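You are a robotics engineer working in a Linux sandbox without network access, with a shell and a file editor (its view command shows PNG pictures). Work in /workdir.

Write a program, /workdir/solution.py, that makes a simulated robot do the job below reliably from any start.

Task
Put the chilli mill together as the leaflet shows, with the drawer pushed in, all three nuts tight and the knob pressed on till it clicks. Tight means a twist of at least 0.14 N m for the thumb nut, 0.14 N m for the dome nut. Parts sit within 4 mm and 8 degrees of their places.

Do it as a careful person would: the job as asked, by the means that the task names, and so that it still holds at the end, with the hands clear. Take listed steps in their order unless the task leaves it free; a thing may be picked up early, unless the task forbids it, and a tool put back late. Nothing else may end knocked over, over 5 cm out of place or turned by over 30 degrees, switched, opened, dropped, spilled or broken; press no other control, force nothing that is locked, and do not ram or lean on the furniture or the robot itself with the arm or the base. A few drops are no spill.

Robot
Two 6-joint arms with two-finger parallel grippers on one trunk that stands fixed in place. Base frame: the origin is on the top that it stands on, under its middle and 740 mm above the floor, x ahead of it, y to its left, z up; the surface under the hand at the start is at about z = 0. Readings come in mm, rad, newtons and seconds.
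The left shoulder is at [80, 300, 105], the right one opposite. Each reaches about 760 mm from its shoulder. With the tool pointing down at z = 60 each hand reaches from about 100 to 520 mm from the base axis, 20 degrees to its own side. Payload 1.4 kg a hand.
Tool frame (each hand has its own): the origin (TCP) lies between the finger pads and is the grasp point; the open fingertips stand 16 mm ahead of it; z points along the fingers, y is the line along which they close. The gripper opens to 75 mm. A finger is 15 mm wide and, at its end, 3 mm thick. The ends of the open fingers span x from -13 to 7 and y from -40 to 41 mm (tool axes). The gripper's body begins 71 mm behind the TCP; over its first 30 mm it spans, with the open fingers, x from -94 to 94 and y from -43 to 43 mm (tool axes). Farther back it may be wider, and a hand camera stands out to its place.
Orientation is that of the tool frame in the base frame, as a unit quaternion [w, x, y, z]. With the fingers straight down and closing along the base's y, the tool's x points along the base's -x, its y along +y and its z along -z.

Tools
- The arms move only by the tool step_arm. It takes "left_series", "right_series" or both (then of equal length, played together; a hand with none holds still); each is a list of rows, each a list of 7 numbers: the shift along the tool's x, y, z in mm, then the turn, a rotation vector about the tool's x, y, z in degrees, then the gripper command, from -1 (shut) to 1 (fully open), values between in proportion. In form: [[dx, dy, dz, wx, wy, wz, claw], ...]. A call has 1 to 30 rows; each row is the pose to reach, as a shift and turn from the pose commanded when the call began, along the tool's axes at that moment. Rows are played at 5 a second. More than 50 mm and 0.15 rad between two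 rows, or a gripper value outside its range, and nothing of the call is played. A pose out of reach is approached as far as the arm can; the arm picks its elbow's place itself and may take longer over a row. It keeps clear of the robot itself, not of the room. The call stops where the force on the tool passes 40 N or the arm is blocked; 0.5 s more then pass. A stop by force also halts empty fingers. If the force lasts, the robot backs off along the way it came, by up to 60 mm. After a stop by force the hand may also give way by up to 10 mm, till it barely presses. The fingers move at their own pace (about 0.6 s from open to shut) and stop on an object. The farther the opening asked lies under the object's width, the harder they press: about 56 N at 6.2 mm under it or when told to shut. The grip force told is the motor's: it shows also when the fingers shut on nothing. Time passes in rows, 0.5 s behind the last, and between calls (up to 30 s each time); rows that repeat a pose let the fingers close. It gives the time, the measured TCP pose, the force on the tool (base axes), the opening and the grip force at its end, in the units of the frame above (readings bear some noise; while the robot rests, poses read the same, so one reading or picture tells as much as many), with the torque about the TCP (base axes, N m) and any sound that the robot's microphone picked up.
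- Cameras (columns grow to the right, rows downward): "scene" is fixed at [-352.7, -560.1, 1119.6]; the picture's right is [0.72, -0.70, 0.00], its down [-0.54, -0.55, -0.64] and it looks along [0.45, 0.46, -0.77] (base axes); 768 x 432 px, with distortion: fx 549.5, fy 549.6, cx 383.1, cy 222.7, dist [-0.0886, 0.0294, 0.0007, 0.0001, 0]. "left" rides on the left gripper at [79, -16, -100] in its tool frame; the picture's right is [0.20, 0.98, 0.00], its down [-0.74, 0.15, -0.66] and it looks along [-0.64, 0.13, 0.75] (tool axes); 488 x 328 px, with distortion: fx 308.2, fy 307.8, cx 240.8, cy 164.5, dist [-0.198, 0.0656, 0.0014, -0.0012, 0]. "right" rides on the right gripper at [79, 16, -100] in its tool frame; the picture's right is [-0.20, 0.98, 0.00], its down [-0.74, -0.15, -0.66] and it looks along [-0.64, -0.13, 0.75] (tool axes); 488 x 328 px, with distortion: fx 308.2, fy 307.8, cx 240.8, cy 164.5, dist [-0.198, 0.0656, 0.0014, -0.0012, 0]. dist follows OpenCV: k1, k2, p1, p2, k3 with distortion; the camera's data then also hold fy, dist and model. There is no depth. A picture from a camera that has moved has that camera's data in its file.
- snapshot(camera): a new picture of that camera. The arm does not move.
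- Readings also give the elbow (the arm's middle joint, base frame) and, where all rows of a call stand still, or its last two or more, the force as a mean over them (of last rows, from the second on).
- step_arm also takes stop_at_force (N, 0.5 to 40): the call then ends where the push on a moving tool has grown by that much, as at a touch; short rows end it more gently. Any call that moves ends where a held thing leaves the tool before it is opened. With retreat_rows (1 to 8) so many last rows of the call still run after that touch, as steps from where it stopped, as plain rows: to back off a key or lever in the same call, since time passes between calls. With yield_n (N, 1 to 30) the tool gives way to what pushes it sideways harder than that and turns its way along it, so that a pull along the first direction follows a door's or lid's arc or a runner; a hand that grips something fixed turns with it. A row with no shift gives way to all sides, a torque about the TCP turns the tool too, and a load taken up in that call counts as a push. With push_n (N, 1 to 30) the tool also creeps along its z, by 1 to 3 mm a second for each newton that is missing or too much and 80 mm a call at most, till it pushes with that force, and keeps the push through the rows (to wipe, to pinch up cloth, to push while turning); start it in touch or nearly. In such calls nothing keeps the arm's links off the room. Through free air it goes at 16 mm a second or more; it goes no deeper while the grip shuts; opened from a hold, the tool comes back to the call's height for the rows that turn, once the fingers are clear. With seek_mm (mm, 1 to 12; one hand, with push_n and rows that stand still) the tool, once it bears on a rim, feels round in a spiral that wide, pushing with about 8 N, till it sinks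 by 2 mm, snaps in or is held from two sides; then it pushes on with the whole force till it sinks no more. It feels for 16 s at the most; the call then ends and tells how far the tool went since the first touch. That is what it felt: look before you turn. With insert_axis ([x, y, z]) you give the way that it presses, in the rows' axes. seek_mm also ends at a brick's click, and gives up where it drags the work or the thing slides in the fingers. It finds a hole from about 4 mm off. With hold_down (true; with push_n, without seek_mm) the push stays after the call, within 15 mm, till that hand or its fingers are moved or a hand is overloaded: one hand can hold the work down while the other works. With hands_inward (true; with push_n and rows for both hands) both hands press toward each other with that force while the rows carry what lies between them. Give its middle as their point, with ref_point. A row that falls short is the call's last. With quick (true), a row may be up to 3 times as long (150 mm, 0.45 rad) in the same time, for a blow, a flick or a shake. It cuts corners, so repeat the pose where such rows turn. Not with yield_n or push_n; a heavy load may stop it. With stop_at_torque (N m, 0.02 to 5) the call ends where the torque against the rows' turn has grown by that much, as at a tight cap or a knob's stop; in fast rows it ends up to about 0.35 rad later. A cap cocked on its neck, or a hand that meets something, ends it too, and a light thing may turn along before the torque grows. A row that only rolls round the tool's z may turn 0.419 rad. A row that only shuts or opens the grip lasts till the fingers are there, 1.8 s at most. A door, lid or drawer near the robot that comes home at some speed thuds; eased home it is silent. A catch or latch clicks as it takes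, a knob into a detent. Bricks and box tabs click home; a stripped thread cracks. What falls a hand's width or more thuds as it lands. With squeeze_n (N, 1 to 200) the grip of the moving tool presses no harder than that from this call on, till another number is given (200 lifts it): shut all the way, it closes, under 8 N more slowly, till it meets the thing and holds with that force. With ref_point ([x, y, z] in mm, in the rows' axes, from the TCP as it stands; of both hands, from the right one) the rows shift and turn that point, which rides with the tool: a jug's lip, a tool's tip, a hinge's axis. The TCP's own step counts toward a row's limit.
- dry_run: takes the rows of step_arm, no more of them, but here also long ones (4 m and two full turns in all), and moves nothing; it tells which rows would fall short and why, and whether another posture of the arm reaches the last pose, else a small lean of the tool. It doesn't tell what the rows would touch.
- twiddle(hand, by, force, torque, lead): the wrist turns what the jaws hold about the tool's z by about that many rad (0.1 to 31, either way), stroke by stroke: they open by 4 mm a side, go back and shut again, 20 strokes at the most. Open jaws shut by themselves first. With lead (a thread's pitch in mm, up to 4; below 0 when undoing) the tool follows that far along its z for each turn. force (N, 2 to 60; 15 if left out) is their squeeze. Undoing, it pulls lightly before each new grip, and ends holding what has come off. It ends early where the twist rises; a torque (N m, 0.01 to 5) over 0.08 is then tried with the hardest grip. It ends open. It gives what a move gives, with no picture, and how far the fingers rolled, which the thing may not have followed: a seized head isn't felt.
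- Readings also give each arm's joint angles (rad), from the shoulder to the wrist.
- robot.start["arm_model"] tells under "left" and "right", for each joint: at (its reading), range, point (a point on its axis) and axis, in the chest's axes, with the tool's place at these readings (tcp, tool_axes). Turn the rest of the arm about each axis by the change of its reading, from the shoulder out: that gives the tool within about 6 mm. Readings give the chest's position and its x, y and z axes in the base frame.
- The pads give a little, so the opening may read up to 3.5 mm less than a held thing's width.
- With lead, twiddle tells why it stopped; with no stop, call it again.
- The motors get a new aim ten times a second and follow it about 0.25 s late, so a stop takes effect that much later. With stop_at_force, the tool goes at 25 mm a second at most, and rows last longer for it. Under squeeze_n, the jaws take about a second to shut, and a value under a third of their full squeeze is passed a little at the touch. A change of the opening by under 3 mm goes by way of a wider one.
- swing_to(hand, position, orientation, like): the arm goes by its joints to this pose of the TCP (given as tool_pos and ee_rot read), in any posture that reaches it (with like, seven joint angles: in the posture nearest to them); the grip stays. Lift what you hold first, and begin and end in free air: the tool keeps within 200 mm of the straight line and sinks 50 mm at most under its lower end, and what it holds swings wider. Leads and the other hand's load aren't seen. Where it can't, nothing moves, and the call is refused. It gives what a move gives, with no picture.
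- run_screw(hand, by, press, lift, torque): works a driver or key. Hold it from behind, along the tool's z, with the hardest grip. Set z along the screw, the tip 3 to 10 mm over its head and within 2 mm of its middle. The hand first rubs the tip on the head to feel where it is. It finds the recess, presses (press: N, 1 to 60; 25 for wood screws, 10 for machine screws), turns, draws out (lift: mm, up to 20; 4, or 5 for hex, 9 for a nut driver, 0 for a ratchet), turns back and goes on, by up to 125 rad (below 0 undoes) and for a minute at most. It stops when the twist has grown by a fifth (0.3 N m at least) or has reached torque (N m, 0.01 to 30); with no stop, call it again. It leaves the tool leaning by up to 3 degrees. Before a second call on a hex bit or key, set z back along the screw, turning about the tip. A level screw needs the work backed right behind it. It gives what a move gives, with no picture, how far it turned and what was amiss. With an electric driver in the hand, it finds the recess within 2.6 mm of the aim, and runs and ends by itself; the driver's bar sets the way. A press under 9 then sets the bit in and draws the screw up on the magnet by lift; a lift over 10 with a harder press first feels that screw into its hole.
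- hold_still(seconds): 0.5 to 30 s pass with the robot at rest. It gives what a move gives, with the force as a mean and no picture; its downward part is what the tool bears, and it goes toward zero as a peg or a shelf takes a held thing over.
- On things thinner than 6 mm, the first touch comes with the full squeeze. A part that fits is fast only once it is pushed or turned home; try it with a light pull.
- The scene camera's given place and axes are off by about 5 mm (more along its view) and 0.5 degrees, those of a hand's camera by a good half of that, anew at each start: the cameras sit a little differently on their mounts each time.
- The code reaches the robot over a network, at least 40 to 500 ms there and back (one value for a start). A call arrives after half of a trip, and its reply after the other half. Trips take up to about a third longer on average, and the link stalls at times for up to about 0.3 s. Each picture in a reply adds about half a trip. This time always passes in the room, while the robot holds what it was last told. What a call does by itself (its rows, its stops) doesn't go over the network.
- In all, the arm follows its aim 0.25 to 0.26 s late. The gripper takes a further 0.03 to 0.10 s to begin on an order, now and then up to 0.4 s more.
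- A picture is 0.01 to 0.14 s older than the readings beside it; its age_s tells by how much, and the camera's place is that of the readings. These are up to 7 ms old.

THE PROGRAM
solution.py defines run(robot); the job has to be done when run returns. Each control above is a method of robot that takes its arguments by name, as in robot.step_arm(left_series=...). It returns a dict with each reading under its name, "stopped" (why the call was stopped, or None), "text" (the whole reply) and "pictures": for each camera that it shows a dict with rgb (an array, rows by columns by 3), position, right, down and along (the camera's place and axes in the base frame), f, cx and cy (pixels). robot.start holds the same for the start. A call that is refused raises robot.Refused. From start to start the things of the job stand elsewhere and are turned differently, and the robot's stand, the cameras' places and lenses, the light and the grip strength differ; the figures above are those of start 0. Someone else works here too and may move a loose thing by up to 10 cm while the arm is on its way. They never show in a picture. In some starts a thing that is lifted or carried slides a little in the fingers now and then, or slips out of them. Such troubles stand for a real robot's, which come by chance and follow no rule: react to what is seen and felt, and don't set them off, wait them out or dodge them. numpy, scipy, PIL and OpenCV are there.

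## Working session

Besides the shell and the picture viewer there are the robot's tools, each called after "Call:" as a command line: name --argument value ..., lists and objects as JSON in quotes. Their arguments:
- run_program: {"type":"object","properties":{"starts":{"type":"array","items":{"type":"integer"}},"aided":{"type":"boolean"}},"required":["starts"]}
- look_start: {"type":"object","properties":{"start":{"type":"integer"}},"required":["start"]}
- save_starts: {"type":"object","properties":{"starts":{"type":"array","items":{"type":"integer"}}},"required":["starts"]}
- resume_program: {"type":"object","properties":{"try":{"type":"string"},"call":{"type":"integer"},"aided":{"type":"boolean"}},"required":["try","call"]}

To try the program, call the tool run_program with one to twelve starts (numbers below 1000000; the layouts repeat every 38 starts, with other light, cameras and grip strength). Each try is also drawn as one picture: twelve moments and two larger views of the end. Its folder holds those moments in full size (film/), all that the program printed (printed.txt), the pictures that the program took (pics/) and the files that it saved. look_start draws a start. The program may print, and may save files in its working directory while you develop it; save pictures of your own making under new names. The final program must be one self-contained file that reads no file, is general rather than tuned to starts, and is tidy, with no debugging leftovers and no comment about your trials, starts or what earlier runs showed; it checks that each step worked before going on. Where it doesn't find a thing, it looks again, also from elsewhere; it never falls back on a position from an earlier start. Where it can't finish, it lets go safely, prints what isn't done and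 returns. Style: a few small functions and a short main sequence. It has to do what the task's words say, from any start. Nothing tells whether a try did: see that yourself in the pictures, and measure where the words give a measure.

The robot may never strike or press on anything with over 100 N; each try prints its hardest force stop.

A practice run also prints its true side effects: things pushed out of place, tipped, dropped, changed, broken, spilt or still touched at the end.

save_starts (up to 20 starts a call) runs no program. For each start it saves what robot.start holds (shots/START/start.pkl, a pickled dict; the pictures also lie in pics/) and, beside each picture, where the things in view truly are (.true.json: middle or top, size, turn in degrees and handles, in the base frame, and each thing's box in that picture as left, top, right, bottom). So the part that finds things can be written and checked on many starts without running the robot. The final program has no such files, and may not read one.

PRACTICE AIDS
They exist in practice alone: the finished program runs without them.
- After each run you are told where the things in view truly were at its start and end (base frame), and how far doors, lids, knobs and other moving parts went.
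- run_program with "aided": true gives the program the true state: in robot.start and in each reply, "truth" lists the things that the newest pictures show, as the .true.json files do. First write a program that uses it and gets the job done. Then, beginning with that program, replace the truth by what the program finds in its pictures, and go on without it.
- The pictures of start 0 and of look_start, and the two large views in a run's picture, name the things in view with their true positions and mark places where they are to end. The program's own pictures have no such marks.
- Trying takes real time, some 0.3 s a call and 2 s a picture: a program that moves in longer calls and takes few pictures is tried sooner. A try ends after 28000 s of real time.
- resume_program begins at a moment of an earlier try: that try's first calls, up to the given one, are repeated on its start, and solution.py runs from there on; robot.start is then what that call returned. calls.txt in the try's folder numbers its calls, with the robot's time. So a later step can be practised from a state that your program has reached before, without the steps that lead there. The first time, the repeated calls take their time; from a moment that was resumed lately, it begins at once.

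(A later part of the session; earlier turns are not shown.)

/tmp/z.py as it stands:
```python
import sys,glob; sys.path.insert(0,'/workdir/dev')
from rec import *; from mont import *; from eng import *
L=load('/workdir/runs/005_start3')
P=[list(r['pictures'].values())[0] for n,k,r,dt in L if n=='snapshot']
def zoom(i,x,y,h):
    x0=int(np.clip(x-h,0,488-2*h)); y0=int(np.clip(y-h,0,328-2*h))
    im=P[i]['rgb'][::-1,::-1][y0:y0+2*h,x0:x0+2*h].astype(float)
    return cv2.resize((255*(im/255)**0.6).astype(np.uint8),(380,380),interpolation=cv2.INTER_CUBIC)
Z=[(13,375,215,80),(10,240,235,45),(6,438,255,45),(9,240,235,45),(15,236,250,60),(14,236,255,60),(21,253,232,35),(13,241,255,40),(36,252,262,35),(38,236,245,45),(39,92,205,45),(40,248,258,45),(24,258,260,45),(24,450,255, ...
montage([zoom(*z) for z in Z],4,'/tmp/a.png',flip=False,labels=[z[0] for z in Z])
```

```bash
cd /workdir/dev; cat src/80_fit* src/90_main*
```

```text
# ---------------------------------------------------------------- fitting

@dataclass
class Gate:
    """A height over its seat at which a part may catch, and how it is wobbled to get past."""
    height: float
    radius: float = 0
    tilt: float = 0
    turn: float = 0
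    depth: float = 6        # how far it can go on below


@dataclass
class Seat:
    """Where a kind of part belongs in the case's frame, and what lies on its way there."""
    kind: Kind
    place: tuple
    gates: tuple = ()
    proud: float = 0        # how high it rests before it is screwed or pressed home
    hover: float = 5


def wobble(gate, above, vigour, skid):
    """Poses over the seat that come down on a gate and circle there, low side first, making up for the skid."""
    fall = np.arange(above, 2, -3)[1:]
    row = np.arange(-len(fall), 30)
    angle = row * np.pi / (5 if gate.tilt else 3)
    radius = gate.radius * np.interp(row, (2, 6, 20, 28), (0, 0.6, 1, 0)) * vigour
    tilt = gate.tilt * np.interp(row, (2, 5, 18, 27), (0, 1, 1, 0))
    x, y = np.outer(skid, np.interp(row, (0, 4, 22, 29), (0, -3, -3.5, 0))) + radius * [np.cos(angle), np.sin(angle)]
    z = np.r_[fall, np.interp(range(30), (0, 4, 22, 29), (1, -3.5, -4, -gate.depth - 3))]
    return move(x, y, gate.height + z, -tilt * np.sin(angle), tilt * np.cos(angle),
                gate.turn * radius / gate.radius * np.sin(row * np.pi / 7))


def work_down(bench, arm, goal, seat):
    """Lower the load onto its seat through one gate after the other."""
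    def height():
        return (inv(goal) @ arm.load.pose)[2, 3]

    for gate in seat.gates:
        first = gate is seat.gates[0]
        if not gate.radius:
            align(bench, arm, goal @ move(z=gate.height + 6), 2)
            continue
        for attempt in range(7):
            if height() < gate.height - 2.5:
                break
            if attempt == 6:
                raise Trouble('the %s does not go down' % seat.kind.name)
            if attempt or first or height() > gate.height + 12:
                align(bench, arm, goal @ move(z=gate.height + (seat.hover if first else 4)), 1)
            skid = (arm.skid(arm.load.pose[:3, 3]) @ goal[:3, :3])[:2]
            steer(arm, goal @ wobble(gate, height() - gate.height, 1 + 0.2 * attempt, skid))
            regard_load(bench, arm)


def bring(bench, seat, goal):
    """Fetch a part and lower it onto its seat; the hand still holds it."""
    rise = seat.gates[0].height + seat.hover + 6
    carry = fetch(bench, seat.kind, lifted(goal, rise))
    travel(bench, carry.arm, carry.goal @ move(z=rise + 14) @ inv(carry.arm.grip))
    check_grip(bench, carry)
    work_down(bench, carry.arm, carry.goal, seat)
    return carry


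def on_seat(part, seat):
    off = untwist(inv(seat) @ part.pose)
    return norm(off[:3]) < 3.5 and norm(off[3:5]) < 6


def confirm(bench, part, seat, views=()):
    """Count a loose part as fitted if one of two pictures shows it at the pose of its seat."""
    part.pose, views = seat, list(views)
    for index in range(2):
        views += [close_look(bench, part.middle, views)] if index == len(views) else []
        pose, part.pose = part.pose, seat
        if not track(bench, views[index], part, 2):
            part.pose = pose
        elif on_seat(part, seat):
            bench.loose.remove(part)
            bench.fitted.append(part)
            part.pose = part.pose if part.kind is CRANK else seat
            return part
    if part.pose is seat:
        bench.forget(part)
    raise Trouble('the %s is not on its seat' % part.kind.name)


def release(bench, carry, proud=0):
    """Let go of a part on its seat, and check that it stays there."""
    part = carry.arm.load
    let_go(bench, carry.arm)
    return confirm(bench, part, carry.goal @ move(z=proud), [look(bench, carry.arm)])


def retrace(bench, seat, goal):
    """Look for a part that was lost over its seat, where it may lie or hang on a gate; give it if it is seated."""
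    for part in list(bench.lost):
        if part.kind is seat.kind and norm((part.pose - goal)[:2, 3]) < 30:
            view = close_look(bench, Thing(part.shape, goal).middle)
            heights = goal[2, 3] + np.array([0, seat.proud, *(gate.height for gate in seat.gates)])
            pose, fit = max((fit_thing(view, Thing(part.shape, guess, part.kind), spread(2, 2, 2, 3, 3, 8), bench.things())
                             for guess in move(*goal[:2, 3], heights, yaw=heading(part.pose))), key=lambda option: option[1].support)
            if fit.support > 0.42:
                part.pose = pose
                bench.lost.remove(part)
                bench.loose.append(part)
                turn = heading(pose) - wrap(heading(pose) - heading(goal), 360 / part.kind.symmetry)
                place = move(*goal[:2, 3], np.clip(pose[2, 3], goal[2, 3], goal[2, 3] + seat.proud), yaw=turn)
                if on_seat(part, place):
                    return confirm(bench, part, place, [view])


def fit_part(bench, seat):
    goal = bench.case.pose @ move(*seat.place)
    return retrace(bench, seat, goal) or release(bench, bring(bench, seat, goal), seat.proud)


def clear_lane(bench):
    """Set aside what stands in the drawer's way."""
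    lane = Thing(DRAWER_LANE, bench.case.pose)
    for part in list(bench.loose):
        if part.kind is not DRAWER and lane.distance(apply(part.pose, part.shape.points)).min() < 0:
            _, carry = choose(bench, [part], lifted(bench.case.pose @ move(z=170)), aside=True)
            if not approach(bench, part, carry):
                raise Trouble("the %s is in the drawer's way" % part.kind.name)
            take(bench, part, carry)
            set_down(bench, carry.arm, carry.goal)


def slide_in(bench, arm, home):
    """Set the drawer's rear end on the ledge, put one corner into the case and then the other."""
    rear = move(65)
    mouth = home @ move(-25)
    for side in (-1, 1, -1, 1):
        row = np.arange(30)
        x = np.interp(row, (0, 3, 9, 17, 22, 29), (-14, -12, -1, 3, 10, 28))
        y = np.interp(row, (9, 16, 20, 26), (-6, 4, 4, 0)) * side
        z = np.interp(row, (0, 4, 20, 29), (4, -2.5, -2, 0.5))
        yaw = np.interp(row, (15, 22), (-11, 0)) * side + np.interp(row, (19, 22, 29), (0, 2.5, 0)) * (-1) ** row
        poses = mouth @ move(x, y, z, yaw=yaw) @ move(pitch=np.interp(row, (16, 24), (3, 0))) @ inv(rear)
        align(bench, arm, poses[0], 1.5)
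        steer(arm, poses)
        regard_load(bench, arm)
        if (inv(mouth) @ arm.load.pose @ rear)[0, 3] > 15:
            return
    raise Trouble('the drawer does not go in')


def push_home(bench, drawer, home):
    """Push the drawer in by its pull with shut fingers."""
    start, end = (pose @ move(-66) for pose in (drawer.pose @ move(-3), home @ move(8)))
    tools, own = grips(PULL)
    side, *grip = cheapest(bench.stance_costs(PULL, [end, start, move(z=30) @ start], without(bench.obstacles(), drawer), own))
    arm, tool = bench.arms[side], tools[tuple(grip)]
    arm.set_opening(0)
    travel(bench, arm, move(z=30) @ start @ tool)
    look(bench, arm)
    arm.settle(arm.line(start @ tool))
    arm.follow(arm.line(end @ move(4) @ tool, 25))
    arm.follow(arm.line(move(z=10) @ end @ move(-20) @ tool))


def fit_drawer(bench, seat):
    home = bench.case.pose @ move(*seat.place)
    drawer = locate(bench, DRAWER)[0]
    if norm((inv(home) @ drawer.pose)[:3, 3] - (-35, 0, 0)) > 45 or abs((drawer.pose - home)[2, 3]) > 7:
        clear_lane(bench)
        carry = fetch(bench, DRAWER, home @ move([-64, -103, -103], [0, 18, -18], [0, 5, 5], yaw=[0, -11, 11]))
        arm, drawer = carry.arm, carry.arm.load
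        travel(bench, arm, home @ move(-104, 0, 20) @ inv(arm.grip))
        check_grip(bench, carry)
        slide_in(bench, arm, home)
        let_go(bench, arm)
        track(bench, look(bench, arm), drawer, 3)
    push_home(bench, drawer, home)
    drawer.pose = home
    if not track(bench, close_look(bench, apply(home, np.array([[-45, 0, 22]]))[0]), drawer, 3):
        bench.forget(drawer)
        raise Trouble('the drawer is not seen in the case')
    if (inv(home) @ drawer.pose)[0, 3] < -2.5:
        raise Trouble('the drawer is not pushed in')
    drawer.pose = home
    bench.loose.remove(drawer)
    bench.fitted.append(drawer)


def best_stroke(bench, kind, pose, obstacles):
    """The arm and the tool poses, in the nut's frame, of the longest clockwise turn that there is room for."""
    tools, own = grips(kind)
    costs = bench.stance_costs(kind, [pose] * 3, obstacles, 1.5 * own) + BLOCKED * np.array([bool(arm.load) for arm in bench.arms])[:, None, None, None]
    worst = np.maximum.accumulate([np.roll(costs, steps, 1) for steps in range(19)])
    steps, side, *grip = cheapest(worst + 80 / (np.arange(19) + 0.01)[:, None, None, None, None])
    if worst[(steps, side, *grip)] >= BLOCKED or steps < 3:
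        raise Trouble('there is no room to turn the %s' % kind.name)
    return bench.arms[side], move(yaw=-np.linspace(0, 10 * steps, steps // 2 + 2)) @ tools[tuple(grip)]


def stroke(arm, turn, width):
    """Open, swing back, grip lightly and turn along these joint rows."""
    back = turn[np.argmin(norm(turn - arm.read, axis=1))::-1]
    aims = arm.ahead(np.concatenate([[arm.read], back, [turn[0]] * 4, turn[1:]]))
    claws = np.where(np.arange(len(aims)) < len(back) + 3, 2 * (width + 9) / OPEN - 1, -1)
    return arm.command(aims, claws, squeeze_n=14, quick=True)


def nut_height(bench, arm, nut, goal):
    """How far over its seat a new picture shows the nut."""
    bench.fitted.remove(nut)
    view = look(bench, arm)
    pose, fit = fit_thing(view, nut, spread(1, 1, 1.5, 0.5, 0.5, 1), bench.things())
    bench.fitted.append(nut)
    if fit.support > 0.3:
        nut.pose = goal @ move(z=(inv(goal) @ pose)[2, 3])
    return (inv(goal) @ nut.pose)[2, 3]


def screw_down(bench, nut, goal):
    """Run a nut down in light, quick strokes, then tighten it till two slow ones in a row meet the torque."""
    arm, tools = best_stroke(bench, nut.kind, goal, without(bench.obstacles(), nut))
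    height, width = (inv(goal) @ nut.pose)[2, 3], nut.kind.width
    arm.set_opening(width + 14)
    travel(bench, arm, goal @ move(z=height + 15) @ tools[0] @ move(z=-25))
    look(bench, arm)
    arm.settle(arm.line(goal @ move(z=height) @ tools[0]))
    for count in range(60):
        reply = stroke(arm, arm.nearest(goal @ move(z=height - 0.3) @ tools), width)
        if count % 2 or height < 2.5 or reply['stopped']:
            height = nut_height(bench, arm, nut, goal)
        if height < 1.2 or abs(arm.opening + 1 - width) > 5:
            break
    angles = np.arange(2, min((len(tools) - 2) * 20, 110), 3.0)
    tight = 0
    for _ in range(16):
        pose = goal @ move(z=max(height - 0.3, 0))
        turn = arm.nearest(pose @ tools)
        arm.set_opening(width + 10)
        arm.follow(turn[np.argmin(norm(turn - arm.read, axis=1))::-1])
        height = nut_height(bench, arm, nut, goal)
        arm.settle(arm.line(pose @ tools[0]))
        arm.set_opening(0, squeeze_n=200)
        if abs(arm.opening + 1 - width) > 5:
            break
        reply = arm.follow(arm.nearest(pose @ move(yaw=-angles) @ tools[0]), stop_at_torque=0.25)
        tight = tight + 1 if reply['stopped'] and abs(arm.opening + 1 - width) < 5 else 0
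        if tight == 2:
            break
    let_go(bench, arm)
    if tight < 2 or nut_height(bench, arm, nut, goal) > 2.5:
        raise Trouble('the %s does not get tight' % nut.kind.name)


def fitted_at(bench, seat):
    """The part on a seat, fitted now if it is not there yet."""
    place = bench.case.pose @ move(*seat.place)
    there = [part for part in bench.fitted if part.kind is seat.kind and norm((part.pose - place)[:3, 3]) < 15]
    return there[0] if there else fit_part(bench, seat)


def fit_thumb_nut(bench, seat):
    screw_down(bench, fitted_at(bench, seat), bench.case.pose @ move(*seat.place))


def crank_pin(bench):
    """The crank, and the pose of its pin's foot."""
    crank = next(part for part in bench.fitted if part.kind is CRANK)
    return crank, move(*bench.case.pose[:2, 3], crank.pose[2, 3], yaw=heading(crank.pose)) @ move(y=-78.1)


def fit_dome_nut(bench, seat):
    """The spindle turns freely, so the right hand holds the crank while the left one screws."""
    nut, goal = fitted_at(bench, seat), bench.case.pose @ move(*seat.place)
    (crank, pin), (tools, own), holder = crank_pin(bench), grips(CRANK_PIN), bench.arms[1]
    turning = [Thing(HAND, goal @ move(z=20, yaw=yaw) @ move(pitch=150)) for yaw in (-20, -90)]
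    costs = bench.stance_costs(CRANK_PIN, lifted(pin), without(bench.obstacles(), crank) + turning, own)[1]
    if costs.min() >= BLOCKED:
        raise Trouble('the crank cannot be held')
    tool = tools[cheapest(costs)]
    holder.set_opening(30)
    travel(bench, holder, move(z=15) @ pin @ tool @ move(z=-30))
    track(bench, look(bench, holder), crank, 4)
    holder.settle(holder.line(crank_pin(bench)[1] @ tool))
    holder.set_opening(0, squeeze_n=200)
    holder.load, holder.grip = crank, inv(holder.tool) @ crank.pose
    if abs(holder.opening + 1 - CRANK_PIN.width) > 4:
        raise Trouble('the crank cannot be held')
    screw_down(bench, nut, goal)
    let_go(bench, holder)
    track(bench, look(bench, holder), crank, 4)


def press(arm, force):
    """Press the load straight down with a force, then ease off."""
    here = arm.read
    strain = arm.strain(here, arm.load.pose[:3, 3], (0, 0, -force))
    shares = np.array([0.3, 0.6, 0.8, 1, 1, 1, 0.5, 0])[:, None]
    return arm.command(here + shares * strain + arm.lead(here, shares * np.clip(strain / 0.01, -1, 1)))


def turn_crank(bench, arm):
    """Turn the crank by the knob in the hand till it points as in the leaflet."""
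    crank, axis = crank_pin(bench)[0], bench.case.pose
    for _ in range(4):
        x, y = (inv(axis) @ arm.load.pose)[:2, 3]
        angle = np.degrees(np.arctan2(x, -y))
        crank.pose = axis @ move(z=(crank.pose - axis)[2, 3], yaw=angle)
        if abs(angle) < 3:
            return
        arc = axis @ move(yaw=-np.linspace(0, angle, int(abs(angle) / 1.5) + 3)) @ inv(axis) @ arm.load.pose
        steer(arm, frame(np.broadcast_to(arm.load.pose[:3, :3], (len(arc), 3, 3)), arc[:, :3, 3]))
        regard_load(bench, arm)
    raise Trouble('the crank does not turn')


def fit_knob(bench, seat):
    """Press the knob on till it is heard to snap, or is seen to be home after a firm press."""
    goal = crank_pin(bench)[1] @ move(z=5.4)
    if retrace(bench, seat, goal):
        return
    carry = bring(bench, seat, goal)
    arm = carry.arm
    for force in (6, 12, 18, 24, 30):
        snapped = press(arm, force).get('heard') in ('snap', 'click')
        regard_load(bench, arm)
        if (arm.load.pose - carry.goal)[2, 3] < (3 if snapped else 1.5 if force > 12 else -np.inf):
            turn_crank(bench, arm)
            carry.goal = frame(carry.goal[:3, :3], (crank_pin(bench)[1] @ move(z=5.4))[:3, 3])
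            return release(bench, carry)
    raise Trouble('the knob does not click')


# ---------------------------------------------------------------- the job

STEPS = (
    (fit_drawer, Seat(DRAWER, (-30, 0, 21.5))),
    (fit_part, Seat(SPINDLE, (0, 0, 66), (Gate(6.3, 2.5, 6),), hover=12)),
    (fit_part, Seat(RING, (0, 0, 72.3), (Gate(116), Gate(7.2, 2.5, 6, depth=7)))),
    (fit_part, Seat(HOPPER, (0, 0, 79.8), (Gate(109), Gate(18.5, 4.5, depth=19)))),
    (fit_thumb_nut, Seat(NUT, (0, 66, 84.3), (Gate(13.7, 3.5),), proud=7)),
    (fit_thumb_nut, Seat(NUT, (0, -66, 84.3), (Gate(13.7, 3.5),), proud=7)),
    (fit_part, Seat(LID, (0, 0, 132.4), (Gate(55.5, 2, depth=18), Gate(33, 3, depth=20), Gate(5.5, 3, 2, depth=5)))),
    (fit_part, Seat(SPACER, (0, 0, 153.3), (Gate(34.6, 2, depth=18), Gate(12.3, 3, depth=13)))),
    (fit_part, Seat(CRANK, (0, 0, 164.3), (Gate(23.6, 3, depth=10), Gate(11.1, 2.5, 2, 12, 11)))),
    (fit_dome_nut, Seat(DOME, (0, 0, 177), (Gate(10.9, 3.5),), proud=6)),
    (fit_knob, Seat(KNOB, (0, -78.1, 169.7), (Gate(20.5, 3.5, depth=12),))),
)


def attempt(bench, step, *arguments):
    """Try a step and tell whether it worked; if not, get ready for a new try."""
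    try:
        step(bench, *arguments)
        return True
    except Trouble as trouble:
        print(trouble)
        with suppress(Trouble):
            recover(bench)
        return False


def inspect(bench, done):
    """After a mishap, check the part fitted last if it is one that can fall off."""
    if bench.fitted and (bench.fitted[-1].kind is SPINDLE or len(bench.fitted) > done):
        bench.loose.append(bench.fitted.pop())
        confirm(bench, bench.loose[-1], bench.loose[-1].pose)


def assemble(bench):
    """Work through the steps, going back if a fitted part has fallen off; tell how many are done."""
    done, mishaps = 0, [0] * len(STEPS)
    while done < len(STEPS) and max(mishaps) < 8:
        if attempt(bench, *STEPS[done]):
            done += 1
        else:
            mishaps[done] += 1
            attempt(bench, inspect, done)
            done = min(done, len(bench.fitted))
    return done


def run(robot):
    bench, done = Bench(robot), 0
    if attempt(bench, survey) or attempt(bench, survey):
        done = assemble(bench)
        for arm in bench.arms:
            attempt(bench, make_room, arm)
    left = [seat.kind.name for _, seat in STEPS[done:]]
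    print('not done: ' + ', '.join(left) if left else 'the mill is put together')
```

```bash
cd /workdir/dev; cat src/30_vision* src/65_search*
```

```text
# ---------------------------------------------------------------- seeing

class View:
    """A picture and the pose of its camera."""

    def __init__(self, picture):
        self.rgb = np.asarray(picture['rgb'], np.float32)
        self.smooth = cv2.GaussianBlur(self.rgb, (0, 0), 0.6)
        self.size = np.array(self.rgb.shape[1::-1])
        self.focus = np.array([picture['f'], picture.get('fy', picture['f'])])
        self.centre = np.array([picture['cx'], picture['cy']])
        self.distortion = np.array(picture.get('dist', np.zeros(5)), float)
        axes = np.c_[picture['right'], picture['down'], picture['along']]
        self.pose = frame(Rotation.from_matrix(axes).as_matrix(), picture['position'])
        self.cover, self.near = [], []      # the camera's own hand, and the rest of the robot
        self.white = None

    def project(self, points):
        """Pixels of points in the camera's frame."""
        x, y = (points[..., k] / np.maximum(points[..., 2], 1) for k in (0, 1))
        r = np.minimum(x * x + y * y, 2)
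        k1, k2, p1, p2, k3 = self.distortion
        gain = 1 + r * (k1 + r * (k2 + r * k3))
        return self.centre + self.focus * np.stack([x * gain + 2 * p1 * x * y + p2 * (r + 2 * x * x),
                                                    y * gain + 2 * p2 * x * y + p1 * (r + 2 * y * y)], -1)

    def pixels(self, points):
        return self.project(apply(inv(self.pose), points))

    def inside(self, pixels, margin=3):
        return ((pixels > margin) & (pixels < self.size - 1 - margin)).all(-1)

    def sample(self, image, pixels):
        return cv2.remap(image, np.float32(pixels), None, cv2.INTER_CUBIC, borderMode=cv2.BORDER_REPLICATE)

    @cached_property
    def gradients(self):
        image = 2 * np.sqrt(self.smooth + 15)
        gx, gy = cv2.Sobel(image, -1, 1, 0, scale=1 / 8), cv2.Sobel(image, -1, 0, 1, scale=1 / 8)
        return (gx * gx).sum(2), (gy * gy).sum(2), (gx * gy).sum(2)

    @cached_property
    def grain(self):
        """The direction of the edges as (cos, sin) of twice their normal's angle; zero where there is none."""
        xx, yy, xy = self.gradients
        floor = cv2.GaussianBlur(xx + yy, (0, 0), 2) * 0.3 + 0.25 + 4 * np.median(xx + yy)
        return np.dstack([xx - yy, 2 * xy]) / (xx + yy + floor)[..., None]

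    def tints(self, points):
        """Redness, blueness and brightness, against the white of the board, of the pixels that show points."""
        colours = self.sample(self.smooth, self.pixels(points)[None])[0]
        red, green, blue = np.log((colours.clip(0) + 8) / (self.white + 8)).T
        return np.c_[red - green, blue - green, green]

    def support(self, pixels, normals):
        """How well the picture has edges across these normals, from -1 to 1."""
        grain = self.sample(self.grain, pixels)
        return grain[..., 0] * (normals[:, 0] ** 2 - normals[:, 1] ** 2) + grain[..., 1] * 2 * normals.prod(1)

    def nearest_edges(self, pixels, normals, sigma):
        """Offset along each normal of the likeliest edge, and its strength from 0 to 1."""
        offset = np.arange(-np.ceil(2.5 * sigma) - 1.5, np.ceil(2.5 * sigma) + 1.6, 0.5)
        line = pixels[:, None] + offset[:, None] * normals[:, None]
        sideways = normals[:, None, ::-1] * (1, -1)
        colour = sum(self.sample(self.smooth, line + k * sideways) for k in (-1, 0, 1)) / 3
        grey = colour[:, 1:-1].mean(2).clip(0) + 5
        slope = norm(colour[:, 2:] - colour[:, :-2], axis=2) * grey ** 0.6      # undoes the camera's gamma
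        before, peak, after = slope[:, :-2], slope[:, 1:-1], slope[:, 2:]
        place = offset[2:-2] + np.clip((before - after) / np.minimum(before - 2 * peak + after, -1e-6), -1, 1) / 4
        strength = peak / (grey[:, 1:-1] + 5) ** 1.1 * (peak >= before) * (peak > after)
        best = np.arange(len(pixels)), np.argmax(np.minimum(strength, 3) * np.exp(-0.3 * (place / sigma) ** 2), 1)
        return place[best], np.minimum(strength[best] / 1.5, 1) ** 2

    def unhidden(self, points, things):
        """Which points are in the picture and not behind any of the things."""
        eye = self.pose[:3, 3]
        local = apply(inv(self.pose), points)
        seen = self.inside(self.project(local)) & (local[:, 2] > 20)
        rays = unit(points - eye)
        for thing in things:
            towards = thing.middle - eye
            near = seen & (norm(np.cross(rays, towards), axis=1) < thing.shape.radius)
            if near.any():
                seen[near] = ~hidden(points[near] - eye, apply(thing.pose, thing.shape.faces) - eye)
        return seen

    def edges(self, things, others=()):
        """The edge pieces of things that show, as an array of (middle, extent)."""
        found = []
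        for thing in things:
            index = thing.shape.outline((inv(thing.pose) @ self.pose)[:3, 3])
            points = apply(thing.pose, thing.shape.points[index])
            seen = self.unhidden(points, [t for t in (*things, *others, *self.cover, *self.near) if t is not thing])
            found.append(np.stack([points, thing.shape.pieces[index] @ thing.pose[:3, :3].T], 1)[seen])
        return np.concatenate(found)


@dataclass
class Fit:
    """How far edges had to move about their pivot to meet the picture."""
    twist: np.ndarray
    spread: np.ndarray
    support: float = 0      # mean over the edges
    length: float = 0       # of the edges, in pixels
    weakest: float = 0      # the support of the edges that run in the worst direction
    share: float = 1        # of the thing that shows

    @property
    def evidence(self):
        return (self.support - 0.3) * self.length ** 0.7


def fit_edges(view, edges, pivot, prior, guesses=2, start=None):
    """Move edges by a twist about pivot, with covariance prior, till they lie on those of the picture."""
    if len(edges) < 8:
        return Fit(np.zeros(6), prior)
    camera = inv(view.pose) @ pivot
    ends = apply(inv(pivot), np.stack([edges[:, 0], edges[:, 0] + 0.1 * edges[:, 1]]))

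    def place(x):
        pixels, ahead = view.project(apply(camera @ twist(x), ends))
        nudged = view.project(apply(camera @ twist(x + 0.01 * np.eye(6)), ends[0]))
        lengths = 10 * norm(ahead - pixels, axis=1)
        return pixels, unit(ahead - pixels)[:, ::-1] * (1, -1), lengths, (nudged - pixels).transpose(1, 2, 0) / 0.01

    def refine(x, sigma):
        for sigma in (*np.geomspace(sigma, 0.8, 3 + int(sigma)), 0.6, 0.6):
            pixels, normals, lengths, slopes = place(x)
            offset, strength = view.nearest_edges(pixels, normals, sigma)
            across = np.einsum('nk,nkj->nj', normals, slopes)
            weight = strength * np.minimum(lengths, 8) / 8 / (sigma ** 2 + offset ** 2) * view.inside(pixels)
            information = across.T * weight @ across + inv(prior)
            x = x + np.linalg.solve(information, across.T @ (weight * offset) - np.linalg.solve(prior, x))
        pixels, normals, lengths, _ = place(x)
        support = view.support(pixels[None], normals)[0] * lengths
        by_direction = np.linalg.solve(normals.T * lengths @ normals + np.eye(2), normals.T * support @ normals)
        return Fit(x, inv(information), support.sum() / lengths.sum(), lengths.sum(), np.linalg.eigvals(by_direction).real.min())

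    if start is not None:
        return refine(start, 1.5)
    pixels, normals, lengths, slopes = place(np.zeros(6))
    mean = np.average(slopes, 0, lengths)
    roam = mean @ prior @ mean.T + 0.25 * np.eye(2)
    gain = prior @ mean.T @ inv(roam)
    # What no shift in the picture accounts for; its chief mode is tried both ways if it is large.
    rest = np.linalg.cholesky(prior - gain @ mean @ prior)
    powers, modes = np.linalg.eigh(np.einsum('nki,nkj,n->ij', slopes @ rest, slopes @ rest, lengths / lengths.sum()))
    sigma, fits = np.clip(np.sqrt(powers.sum()), 1.2, 6), []
    for x in np.outer((0, 1.3, -1.3)[:3 if powers[-1] > 20 and guesses > 1 else 1], rest @ modes[:, -1]):
        fits += [refine(x + gain @ s, sigma) for s in best_shifts(view, *place(x)[:3], roam, sigma, guesses)]
    return max(fits, key=lambda f: f.support - 0.004 * f.twist @ np.linalg.solve(prior, f.twist))


def best_shifts(view, pixels, normals, lengths, roam, blur, count):
    """The shifts in the picture, of covariance roam, that bring the most edge pieces onto edges."""
    reach = int(min(3 * np.sqrt(roam.diagonal().max()) + 1, 90))
    pixels = pixels.clip(0, view.size - 1)
    low = np.floor(pixels.min(0)).astype(int)
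    column, row = (np.round(pixels).astype(int) - low).T
    pattern = np.zeros((row.max() + 1, column.max() + 1, 2), np.float32)
    np.add.at(pattern, (row, column),
              np.c_[normals[:, 0] ** 2 - normals[:, 1] ** 2, 2 * normals.prod(1)] * lengths[:, None] / lengths.sum())
    padded = cv2.copyMakeBorder(view.grain, *[reach] * 4, cv2.BORDER_CONSTANT)
    window = padded[low[1]:low[1] + len(pattern) + 2 * reach, low[0]:low[0] + pattern.shape[1] + 2 * reach]
    score = cv2.GaussianBlur(cv2.matchTemplate(window, pattern, cv2.TM_CCORR), (0, 0), blur / 2)
    shifts = np.dstack(np.meshgrid(*[np.arange(-reach, reach + 1)] * 2))
    score = np.float32(score * np.exp(-0.03 * np.einsum('abi,ij,abj->ab', shifts, inv(roam), shifts)))
    peaks = score >= cv2.dilate(score, np.ones((5, 5)))
    return shifts[peaks][np.argsort(-score[peaks])[:count]]


def fit_thing(view, thing, prior, others=(), pivot=None, guesses=2):
    """The pose near thing.pose that fits the picture best, and that fit."""
    pivot = move(*thing.middle) if pivot is None else pivot
    others = [t for t in others if t is not thing]
    fit = fit_edges(view, view.edges([thing], others), pivot, prior, guesses)
    change = pivot @ twist(fit.twist) @ inv(pivot)
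    edges = view.edges([Thing(thing.shape, change @ thing.pose)], others)
    edges = np.stack([apply(inv(change), edges[:, 0]), edges[:, 1] @ change[:3, :3]], 1)
    fit = fit_edges(view, edges, pivot, prior, start=fit.twist)
    return pivot @ twist(fit.twist) @ inv(pivot) @ thing.pose, fit


# ---------------------------------------------------------------- searching

def find_mill(bench):
    """Place the case and its board by the scene camera, with the arms swung aside if they hide it."""
    def fit_at(pivot):
        for play in (45, 6):
            edges = view.edges([Thing(CASE, pivot), Thing(BOARD, pivot @ BOARD_UNDER_CASE)])
            fit = fit_edges(view, edges, pivot, spread(play, play, 0.1, 0.02, 0.02, 1.5), guesses=1 + play // 40)
            pivot = pivot @ twist(fit.twist)
        return pivot, fit

    for swivel in (0, 0.7, -0.5, 1.3):
        for arm in bench.arms:
            arm.follow(arm.line(move(z=max(200 - arm.tool[2, 3], 0)) @ arm.tool, 150))
            arm.follow(np.r_[swivel * np.sign(arm.base[1]), arm.read[1:]])
        view = View(bench.robot.snapshot(camera='scene')['pictures']['scene'])
        view.near = bench.fixtures() + [thing for arm in bench.arms for thing in arm.body()]
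        pose, fit = max((fit_at(move(x, y, BOARD_TOP)) for x in (240, 380) for y in range(-600, 601, 100)),
                        key=lambda option: option[1].evidence)
        if fit.support > 0.5 and fit.length > 700:
            bench.case, bench.board = Thing(CASE, pose), Thing(BOARD, pose @ BOARD_UNDER_CASE)
            return
    raise Trouble('the mill is not found')


def outlooks(bench, arm, reaches):
    """Postures above all that may stand on the board, with the hand as steep as the wrist allows."""
    wrists = [(0, 0)] + [(s * yaw, s * roll) for s in (1, -1) for yaw in (0, -0.45) for roll in (0.7, 1.3, 1.85)]
    joints = np.array([straight + (swivel, 0, 0, 0, *wrist) for swivel in np.arange(-1.75, 1.8, 0.35) for wrist in wrists
                       for straight in arm.nearest(move(*arm.base) @ move(np.array(reaches), 0, 180, pitch=180))])
    return joints[bench.posture_cost(arm, joints, OPEN, bench.obstacles() + [Thing(UNSEEN, bench.board.pose)]) < 5]


def clearness(bench, arm, joints, spots):
    """How well, from 0 to 1, the hand's camera shows spots from each of these postures."""
    cameras = arm.tool_at(joints) @ arm.mount
    local = apply(inv(cameras), spots)
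    x, y, z = np.moveaxis(local, -1, 0)
    eyes, distance = cameras[:, None, :3, 3], norm(local, axis=-1)
    clear = (abs(x) < 0.8 * z) & (abs(y) < 0.5 * z) & (distance < 560)
    cover = np.concatenate([apply(inv(arm.mount) @ t.pose, t.shape.faces) for t in hand_cover(np.eye(4), OPEN)])
    clear[clear] = ~hidden(local[clear], cover)
    for share in (0.06, 0.12, 0.2, 0.3):
        clear[clear] = bench.case.distance((spots + share * (eyes - spots))[clear]) > 0
    steepness = (eyes - spots)[..., 2] / distance
    return clear * np.interp(distance, (380, 560), (1, 0)) * np.interp(steepness, (0.35, 0.6), (0, 1))


def sweep(bench, reaches):
    """Pictures from one outlook after another, each chosen to show the most of what is still unseen."""
    spots = table_grid(bench, 25).reshape(-1, 3)
    on_case = spots[:, 2] > CASE_TOP
    want = 1 / (1 + np.maximum(bench.off_board(spots), 0) / 100)
    want += sum(8 * np.exp(-norm((spots - part.middle)[:, :2], axis=1) / 70) for part in bench.lost)
    want *= np.min([thing.distance(spots) for thing in bench.fixtures()], 0) > 0
    want /= want.sum()
    options = [(arm, outlooks(bench, arm, reaches)) for arm in bench.near_arms()]
    options = [(arm, *option) for arm, joints in options for option in zip(joints, clearness(bench, arm, joints, spots))]

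    def gain(arm, joints, shows):
        worth = shows @ want * (1 if arm.error.any() else 0.3) + 0.5 * shows[on_case].mean() * (not arm.error.any())
        return worth / (1 + 0.25 * abs(joints - arm.read).max())

    while options:
        gains = [gain(*option) for option in options]
        if max(gains) < 0.008:
            return
        arm, joints, shows = options.pop(np.argmax(gains))
        with suppress(Trouble):
            make_room(bench, arm)
            arm.set_opening(OPEN)
            arm.follow(bench.route(arm, joints), rest=1)
            want *= 1 - 0.9 * shows
            yield look(bench, arm)


def table_grid(bench, pitch):
    """Points just over the surfaces on which parts may lie."""
    x, y = np.meshgrid(np.arange(-290, 182, pitch), np.arange(-480, 481, pitch))
    points = apply(bench.board.pose, np.stack([x, y, 0 * x], -1))
    points[..., 2] = bench.level(points) + 9
    return points


def oddness(bench, view, grid):
    """From 0 to 1, how full of unexplained edges a picture is at points of the grid; NaN where they are hidden."""
    contrast = np.sqrt(sum(view.gradients[:2]))
    edgy = np.clip(contrast - 0.7 - 2 * np.median(contrast), 0, 1)
    known = np.zeros(edgy.shape, np.uint8)
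    for middle, extent in view.edges([bench.board, *bench.things(), *view.cover]):
        cv2.polylines(known, [np.int32(view.pixels(middle + np.outer((-0.6, 0.6), extent)).round())], False, 1, 7)
    points = grid.reshape(-1, 3)
    seen = view.unhidden(points, bench.obstacles() + view.cover + view.near) & (norm(points - view.pose[:3, 3], axis=1) < 620)
    seen = cv2.erode(np.float32(seen.reshape(grid.shape[:2])), np.ones((3, 3)))
    odd = view.sample(cv2.GaussianBlur(edgy * (1 - known), (0, 0), 1.5), view.pixels(grid))
    share = cv2.GaussianBlur(seen, (0, 0), 2.2)
    return np.where(share > 0.6, cv2.GaussianBlur(odd * seen, (0, 0), 2.2), np.nan)


@cache
def rests(kind):
    """The tilts in which a part can lie, upright first; a small one may also lean on something."""
    tilt, turn = np.meshgrid(np.arange(0, 181, 3), np.arange(0, 360 / kind.symmetry, 15))
    poses, points = move(pitch=tilt) @ move(yaw=turn), kind.shape.points[::3]
    height = (poses[..., 2, :3] @ (points.mean(0) - points).T).max(-1)
    stable = (height <= minimum_filter(height, (5, 9), mode=('wrap', 'nearest'))) & (tilt > 0) & ((tilt < 180) | (turn == 0))
    return [move(), *poses[stable], *(move(pitch=angle) for angle in (30, 55, 125) if kind.shape.radius < 26)]


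def likeness(view, kind, points):
    """From 0 to 1, how well the pixels that show each of the points match a kind's colour."""
    play = (0.12, 0.18, 0.6) + abs(np.array(kind.tint)) * (0.3, 0.25, 0.1)
    return np.exp(-np.square((view.tints(points) - kind.tint) / play).sum(1))


def rough_fits(bench, view, spot, kind, tipped):
    """A quick fit near a spot for each way in which a part may lie."""
    shape, ray, play = kind.shape, view.pose[:3, 3] - spot, 0.45 * kind.shape.radius
    for tilt in rests(kind)[:None if tipped else 1]:
        for yaw in np.arange(0, 360 / (kind.symmetry if abs(tilt[2, 2]) > 0.999 else 1), 18 if shape.radius > 40 else 30):
            part = Thing(shape, bench.resting(shape, move(*spot, yaw=yaw) @ tilt @ move(*-shape.middle)), kind)
            part.pose = move(*ray[:2] * (part.middle - spot)[2] / ray[2]) @ part.pose
            pivot, edges = move(*part.middle), view.edges([part])
            stride = len(edges) // 70 + 1
            fit = fit_edges(view, edges[::stride] * [[1], [stride]], pivot, spread(play, play, 2, 4, 4, 7), guesses=1)
            part.pose = bench.resting(shape, pivot @ twist(fit.twist) @ inv(pivot) @ part.pose)
            yield part, fit


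def match(bench, view, spot, kind, tipped):
    """The part of a kind that best explains a spot by its edges and its colour, with its fit."""
    options = sorted(rough_fits(bench, view, spot, kind, tipped), key=lambda option: -option[1].evidence)[:3 + 2 * tipped]
    for index, (part, fit) in enumerate(options):
        if fit.support > 0.24:
            part.pose, fit = max((fit_thing(view, Thing(kind.shape, guess, kind), spread(4, 4, 3, 5, 5, 5), bench.things(), guesses=1)
                                  for guess, _ in guesses_for(bench, part)), key=lambda option: option[1].support)
        points = apply(part.pose, kind.shape.points[::3])
        seen = view.unhidden(points, bench.things() + view.cover + view.near)
        fit.support = min(fit.support, fit.weakest + 0.2)
        fit.support *= min(1, 0.5 + 1.7 * likeness(view, kind, points[seen]).mean()) if seen.any() else 0
        fit.support -= 0.03 * (lean(part.pose) > 20)
        fit.share = seen.mean()
        options[index] = part, fit
    return max(options, key=lambda option: option[1].evidence)


def identify(bench, view, spot, tipped):
    """The missing part that best explains a spot, and how sure that is."""
    x, y = np.meshgrid(*[np.arange(-18, 19, 3)] * 2)
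    patch = spot + np.c_[x.ravel(), y.ravel(), 0 * x.ravel()]
    options = [match(bench, view, spot, kind, tipped) for kind in bench.missing() if (likeness(view, kind, patch) > 0.4).mean() > 0.06]
    part, fit = max(options, key=lambda option: option[1].evidence, default=(None, None))
    if not part or any(other.distance(part.middle) < 4 and other.shape.radius >= part.shape.radius for other in bench.loose):
        return None, 0
    mistakes = sum(other.kind is part.kind and norm((other.middle - part.middle)[:2]) < 12 for other in bench.mistakes)
    return part, fit.support * min(1, 0.15 + 1.2 * fit.share) - 0.04 * mistakes


def recognise(bench, view, bare, close_to=None):
    """Add the missing parts that a picture shows, and mark in bare where it shows none. Give the odd spots that are left."""
    grid, tried = table_grid(bench, 4), []
    for part in bench.loose:
        if view.unhidden(apply(part.pose, part.shape.points[::5]), view.cover + [bench.case]).mean() > 0.7:
            track(bench, view, part, 4)
    while True:
        odd = oddness(bench, view, grid)
        bare |= odd < 0.02
        odd = np.nan_to_num(odd) * ~bare
        peaks = (odd > 0.1) & (odd >= maximum_filter(odd, 13))
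        for spot in [*grid[peaks][np.argsort(-odd[peaks])], *[close_to] * (close_to is not None)]:
            if all(norm(spot - other) > 20 for other in tried):
                tried.append(spot)
                close = close_to is not None and norm(spot - close_to) < 60
                part, sureness = identify(bench, view, spot, close)
                if sureness > (0.46 if close else 0.55):
                    bench.loose = [other for other in bench.loose if part.distance(other.middle) > 2] + [part]
                    break
        else:
            return list(grid[peaks])


def search(bench, done):
    """Look for the missing parts till done: where they were lost, all over the table, then closely at what is doubtful."""
    def examine(point, looks):
        used = []
        with suppress(Trouble):
            while len(used) < looks and not done():
                used.append(close_look(bench, point, used))
                recognise(bench, used[-1], bare, point)

    for reaches in ((210, 290, 380), (250, 330, 420)):
        bare, doubts = np.zeros(table_grid(bench, 4).shape[:2], bool), []
        for part in bench.lost:
            examine(part.middle * (1, 1, 0) + (0, 0, bench.level(part.middle) + 9), 1)
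        for view in sweep(bench, reaches) if not done() else ():
            doubts += [(view, spot) for spot in recognise(bench, view, bare)]
            if done():
                break
        doubts = [(view, spot) for view, spot in doubts if not bare.ravel()[norm(table_grid(bench, 4) - spot, axis=2).argmin()]
                  and all(part.distance(spot) > 12 for part in bench.things())]
        seen = []
        for _, spot in sorted(doubts, key=lambda doubt: -identify(bench, *doubt, True)[1]) if not done() else ():
            if len(seen) < 8 and all(norm(spot - other) > 45 for other in seen) and all(part.distance(spot) > 12 for part in bench.loose):
                seen.append(spot)
                examine(spot, 2 if len(seen) < 4 else 1)
        bench.lost = [part for part in bench.lost if part.kind in bench.missing()]
        if done():
            return [spot for _, spot in doubts]
    return []


def survey(bench):
    """Find the mill, its parts, and what else stands beside the board."""
    find_mill(bench)
    for spot in search(bench, lambda: not bench.missing()):
        if bench.off_board(spot) > 25 and all(part.distance(spot) > 50 for part in bench.loose):
            bench.clutter.append(Thing(CLUTTER, move(*spot[:2])))


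def locate(bench, kind):
    """The loose parts of a kind, looked for anew if none is known."""
    def known():
        return [part for part in bench.loose if part.kind is kind]

    if not known():
        search(bench, known)
    if not known():
        raise Trouble('the %s is not found' % kind.name)
    return known()
```

```bash
cd /workdir/dev; cat harness.py replay.py z.py ed.py; ls ../runs/020_start40; ls ../start0 ../start0/pics
```

```text
import os,sys,pickle,time,io
import numpy as np, cv2
import mill
np.set_printoptions(precision=2,suppress=True,linewidth=170)
class Rec:
    def __init__(s,robot,n0=0):
        s._r=robot; s.start=robot.start; s.Refused=robot.Refused; s.n=n0; s.f=open('log.pkl','wb'); s.t0=time.time(); s.c0=time.process_time(); s.sim=robot.start.get('time',0); s.pic=None; s.out=open('out.txt','w',buffering=1)
        pickle.dump(('start',{},robot.start,0),s.f); os.makedirs('ov',exist_ok=True)
    def __getattr__(s,n):
        f=getattr(s._r,n)
        def g(**k):
            flush(); t=time.time(); r=f(**k); s.n+=1; s.sim=r.get('time',s.sim); s.last=r
            q=dict(r)
            if 'pictures' in q: q['pictures']={c:{a:(b if a!='rgb' else cv2.imencode('.png',b)[1]) for a,b in p.items()} for c,p in q['pictures'].items()}
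            pickle.dump((n,k,q,time.time()-t),s.f); s.f.flush()
            if r.get('stopped'): log('STOP',n,r['stopped'])
            ex=extra(r)
            if ex and n!='snapshot': log('  text:',ex)
            return r
        return g
def extra(r):
    return ' | '.join(l for l in r.get('text','').split('\n') if l and not l.startswith(('left_','right_','time:','chest','head pan','left joints','right joints')))[:400]
def load(p):
    out=[]
    with open(p+'/log.pkl','rb') as f:
        while True:
            try: e=pickle.load(f)
            except (EOFError,pickle.UnpicklingError): return out
            for q in e[2].get('pictures',{}).values():
                if q['rgb'].ndim<3: q['rgb']=cv2.imdecode(q['rgb'],1)
            out.append(e)
R=None; OV={}
def log(*a):
    if R is None: print(*a)
    else: print('[%d %.0fs]'%(R.n,R.sim),*[('%.2f'%x if isinstance(x,float) else x) for x in a],file=R.out)
def flush():
    for v,n,items in OV.values(): cv2.imwrite('ov/%03d.jpg'%n,overlay(v,items),[1,88])
    OV.clear()
def overlay(v,items,k=2):
    im=cv2.resize((255*(v.rgb[...,::-1]/255)**.75).astype(np.uint8),None,fx=k,fy=k,interpolation=cv2.INTER_CUBIC)
    for uv,s in items:
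        for p in ((uv+.5)*k-.5).round().astype(int):
            if 0<=p[0]<im.shape[1] and 0<=p[1]<im.shape[0]: im[p[1],p[0]]=(0,255,0) if s>.3 else (0,0,255)
    return im[::-1,::-1] if v.size[0]<600 else im
def mark(view,pts,s=1):
    OV.setdefault(id(view),(view,R.n if R else 0,[]))[2].append((view.pixels(pts),s))
_fit=mill.fit_edges
QUIET=[False]
def fit_edges(view,edges,pivot,prior,guesses=2,start=None):
    f=_fit(view,edges,pivot,prior,guesses,start)
    if R and len(edges) and not QUIET[0] and (start is not None or sys._getframe(1).f_code.co_name!='fit_thing'):
        mark(view,mill.apply(pivot@mill.twist(f.twist)@mill.inv(pivot),edges[:,0]),f.support)
    return f
mill.fit_edges=fit_edges
def named():
    d={k:v for k,v in vars(mill).items() if isinstance(v,(mill.Shape,mill.Kind))}
    d.update({k+'.shape':v.shape for k,v in d.items() if isinstance(v,mill.Kind)}); return d
def save(name,obj):
    ids={id(v):k for k,v in named().items()}
    class P(pickle.Pickler):
        def persistent_id(s,o): return 'robot' if o is R else ids.get(id(o))
    with open('ck_%s.pkl'%name,'wb') as f: pickle.dump(R.n,f); P(f).dump(obj)
    log('CHECKPOINT',name)
def restore(path,robot=None):
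    class U(pickle.Unpickler):
        def persistent_load(s,k): return robot or R if k=='robot' else named()[k]
    with open(path,'rb') as f:
        n=pickle.load(f)
        if R: R.n=n
        return U(f).load()
def begin(robot):
    global R; R=Rec(robot); return R
def end():
    flush(); print('calls',R.n,'sim %.0f real %.0f cpu %.0f'%(R.sim,time.time()-R.t0,time.process_time()-R.c0))
def trace(*names):
    """log calls of mill functions"""
    def wrapf(n,f):
        def g(*a,**k):
            r=f(*a,**k); log(n,[x.kind.name for x in a if isinstance(x,mill.Thing) and x.kind],'->',r if not isinstance(r,mill.Carry) else '%s %.1f tilt %.0f az %.0f'%(r.arm.side,r.cost,180-mill.lean(r.tool),np.degrees(np.arctan2(*(-(r.goal@r.tool)[1::-1,0]))))); return r
        return g
    for n in names: setattr(mill,n,wrapf(n,getattr(mill,n)))
_ft=mill.fit_thing
def fit_thing(view,thing,*a,**k):
    p,f=_ft(view,thing,*a,**k)
    if not QUIET[0]: log('   fit',thing.kind.name if thing.kind else '','s%d l%d'%(100*f.support,f.length),f.twist,'at',p[:3,3],'lean %.1f yaw %.1f'%(mill.lean(p),mill.heading(p)))
    return p,f
mill.fit_thing=fit_thing
_sight=mill.Arm.sight
def sight(s,*a,**k):
    f=_sight(s,*a,**k)
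    if f.length: log('   sight',s.side,'s%d l%d'%(100*f.support,f.length),f.twist)
    return f
mill.Arm.sight=sight
def state(a,tag=''):
    r=R.last; log(tag,'tcp',a.tool[:3,3],'w',a.opening,'F',np.array(r.get(a.side+'_contact_force',[])),'T',np.array(r.get(a.side+'_wrist_torque',[])),*(('load',a.load.pose[:3,3],'lean %.1f'%mill.lean(a.load.pose)) if a.load else ()))
def truth(name):
    for t in R.last.get('truth',[]):
        if name in t['name']: log('   TRUTH',t['name'],t['centre'],t['yaw'],t['tilt'])
_settle=mill.Arm.settle
def settle(s,path,*a,**k):
    n=R.n; _settle(s,path,*a,**k); log('     settle',R.n-n,'miss',(s.forward(s.read)-s.forward(path[-1]))[:3,3],'slack %.2f'%s.slack(s.read).min())
mill.Arm.settle=settle
START=int(os.getcwd().split('start')[-1].split('_')[0]) if 'runs/' in os.getcwd() else None
import sys,glob,os; sys.path.insert(0,'/workdir/dev')
import harness as H, mill
from mill import *
from truth import *
class Fake:
    def __init__(s,start): s.start=start
def rundir(r): return sorted(glob.glob('/workdir/runs/%s'%r.replace('_','_start',1)))[0]
def replay(r,upto=10**9):
    """yields (n, bench, arm, view, truth) for each hand snapshot; bench holds the truth of the start"""
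    L=H.load(rundir(r)); start=L[0][2]; b=Bench(Fake(start)); s=int(r.split('_')[1])
    from_truth(b,(start.get('truth') or [])+shot_truth(s%38))
    for n,(name,k,rep,_) in enumerate(L):
        if n>upto: break
        for a in b.arms:
            if a.side+'_ee_rot' in rep:
                a.read=a.inverse(frame(Rotation.from_quat(np.roll(rep[a.side+'_ee_rot'],-1)).as_matrix(),rep[a.side+'_tool_pos'])); a.opening=rep[a.side+'_width']
        if name=='snapshot' and k['camera']!='scene':
            a=b.arms[k['camera']=='right']; v=View(rep['pictures'][a.side]); a.read=a.inverse(v.pose@inv(a.stated_mount)); a.anchor(v)
            yield n,b,a,v,rep.get('truth',[])
def sheet(ims,c=2,path='/tmp/a.png'):
    while len(ims)%c: ims.append(ims[0]*0)
    cv2.imwrite(path,np.vstack([np.hstack(ims[i:i+c]) for i in range(0,len(ims),c)]))
"""z.py run:id[,x,y,w] ...  crops of overlays"""
import sys,glob,cv2,numpy as np
ims=[]
for a in sys.argv[1:]:
    r,rest=a.split(':'); v=[int(x) for x in rest.split(',')]; run=sorted(glob.glob('/workdir/runs/%s'%r.replace('_','_start',1)))[-1]
    im=cv2.imread(run+'/ov/%03d.jpg'%v[0])
    if im is None: im=cv2.resize(cv2.imread(glob.glob(run+'/pics/%03d_*.png'%v[0])[0])[::-1,::-1],None,fx=2,fy=2,interpolation=cv2.INTER_CUBIC)
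    if len(v)>1: x,y,w=v[1:]; h=w*3//4; x=int(np.clip(x-w//2,0,im.shape[1]-w)); y=int(np.clip(y-h//2,0,im.shape[0]-h)); im=im[y:y+h,x:x+w]
    else: im=im[:,50:926]
    im=cv2.resize(im,(500,375),interpolation=cv2.INTER_AREA if im.shape[1]>500 else cv2.INTER_CUBIC); cv2.putText(im,a,(3,16),0,.5,(0,255,255),1); ims.append(im)
c=min(3,len(ims))
while len(ims)%c: ims.append(ims[0]*0)
cv2.imwrite('/tmp/a.png',np.vstack([np.hstack(ims[i:i+c]) for i in range(0,len(ims),c)]))
def sub(f,a,b,n=1):
    p='/workdir/dev/src/'+f; s=open(p).read(); assert a in s,(f,a); open(p,'w').write(s.replace(a,b))
def func(f,name,new):
    """replace a top-level function or a method"""
    import re
    p='/workdir/dev/src/'+f; s=open(p).read(); m=re.search(r'^( *)def %s\('%name,s,re.M); ind=m.group(1)
    e=re.compile(r'^( {0,%d}\S)'%len(ind),re.M).search(s,s.index('\n',m.start())+1); end=e.start() if e else len(s)
    old=s[m.start():end]; tail=old[len(old.rstrip('\n')):]
    open(p,'w').write(s[:m.start()]+(new.strip('\n')+tail if new else '')+s[end:])
calls.txt
ck_0.pkl
ck_0_91.pkl
ck_1.pkl
ck_10.pkl
ck_2.pkl
ck_3.pkl
ck_4.pkl
ck_5.pkl
ck_6.pkl
ck_7.pkl
ck_8.pkl
ck_8_550.pkl
ck_9.pkl
film
film.png
log.pkl
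out.txt
ov
pics
printed.txt
solution.py
../start0:
pics

../start0/pics:
000_left.json
000_left.png
000_right.json
000_right.png
000_scene.json
000_scene.png
```

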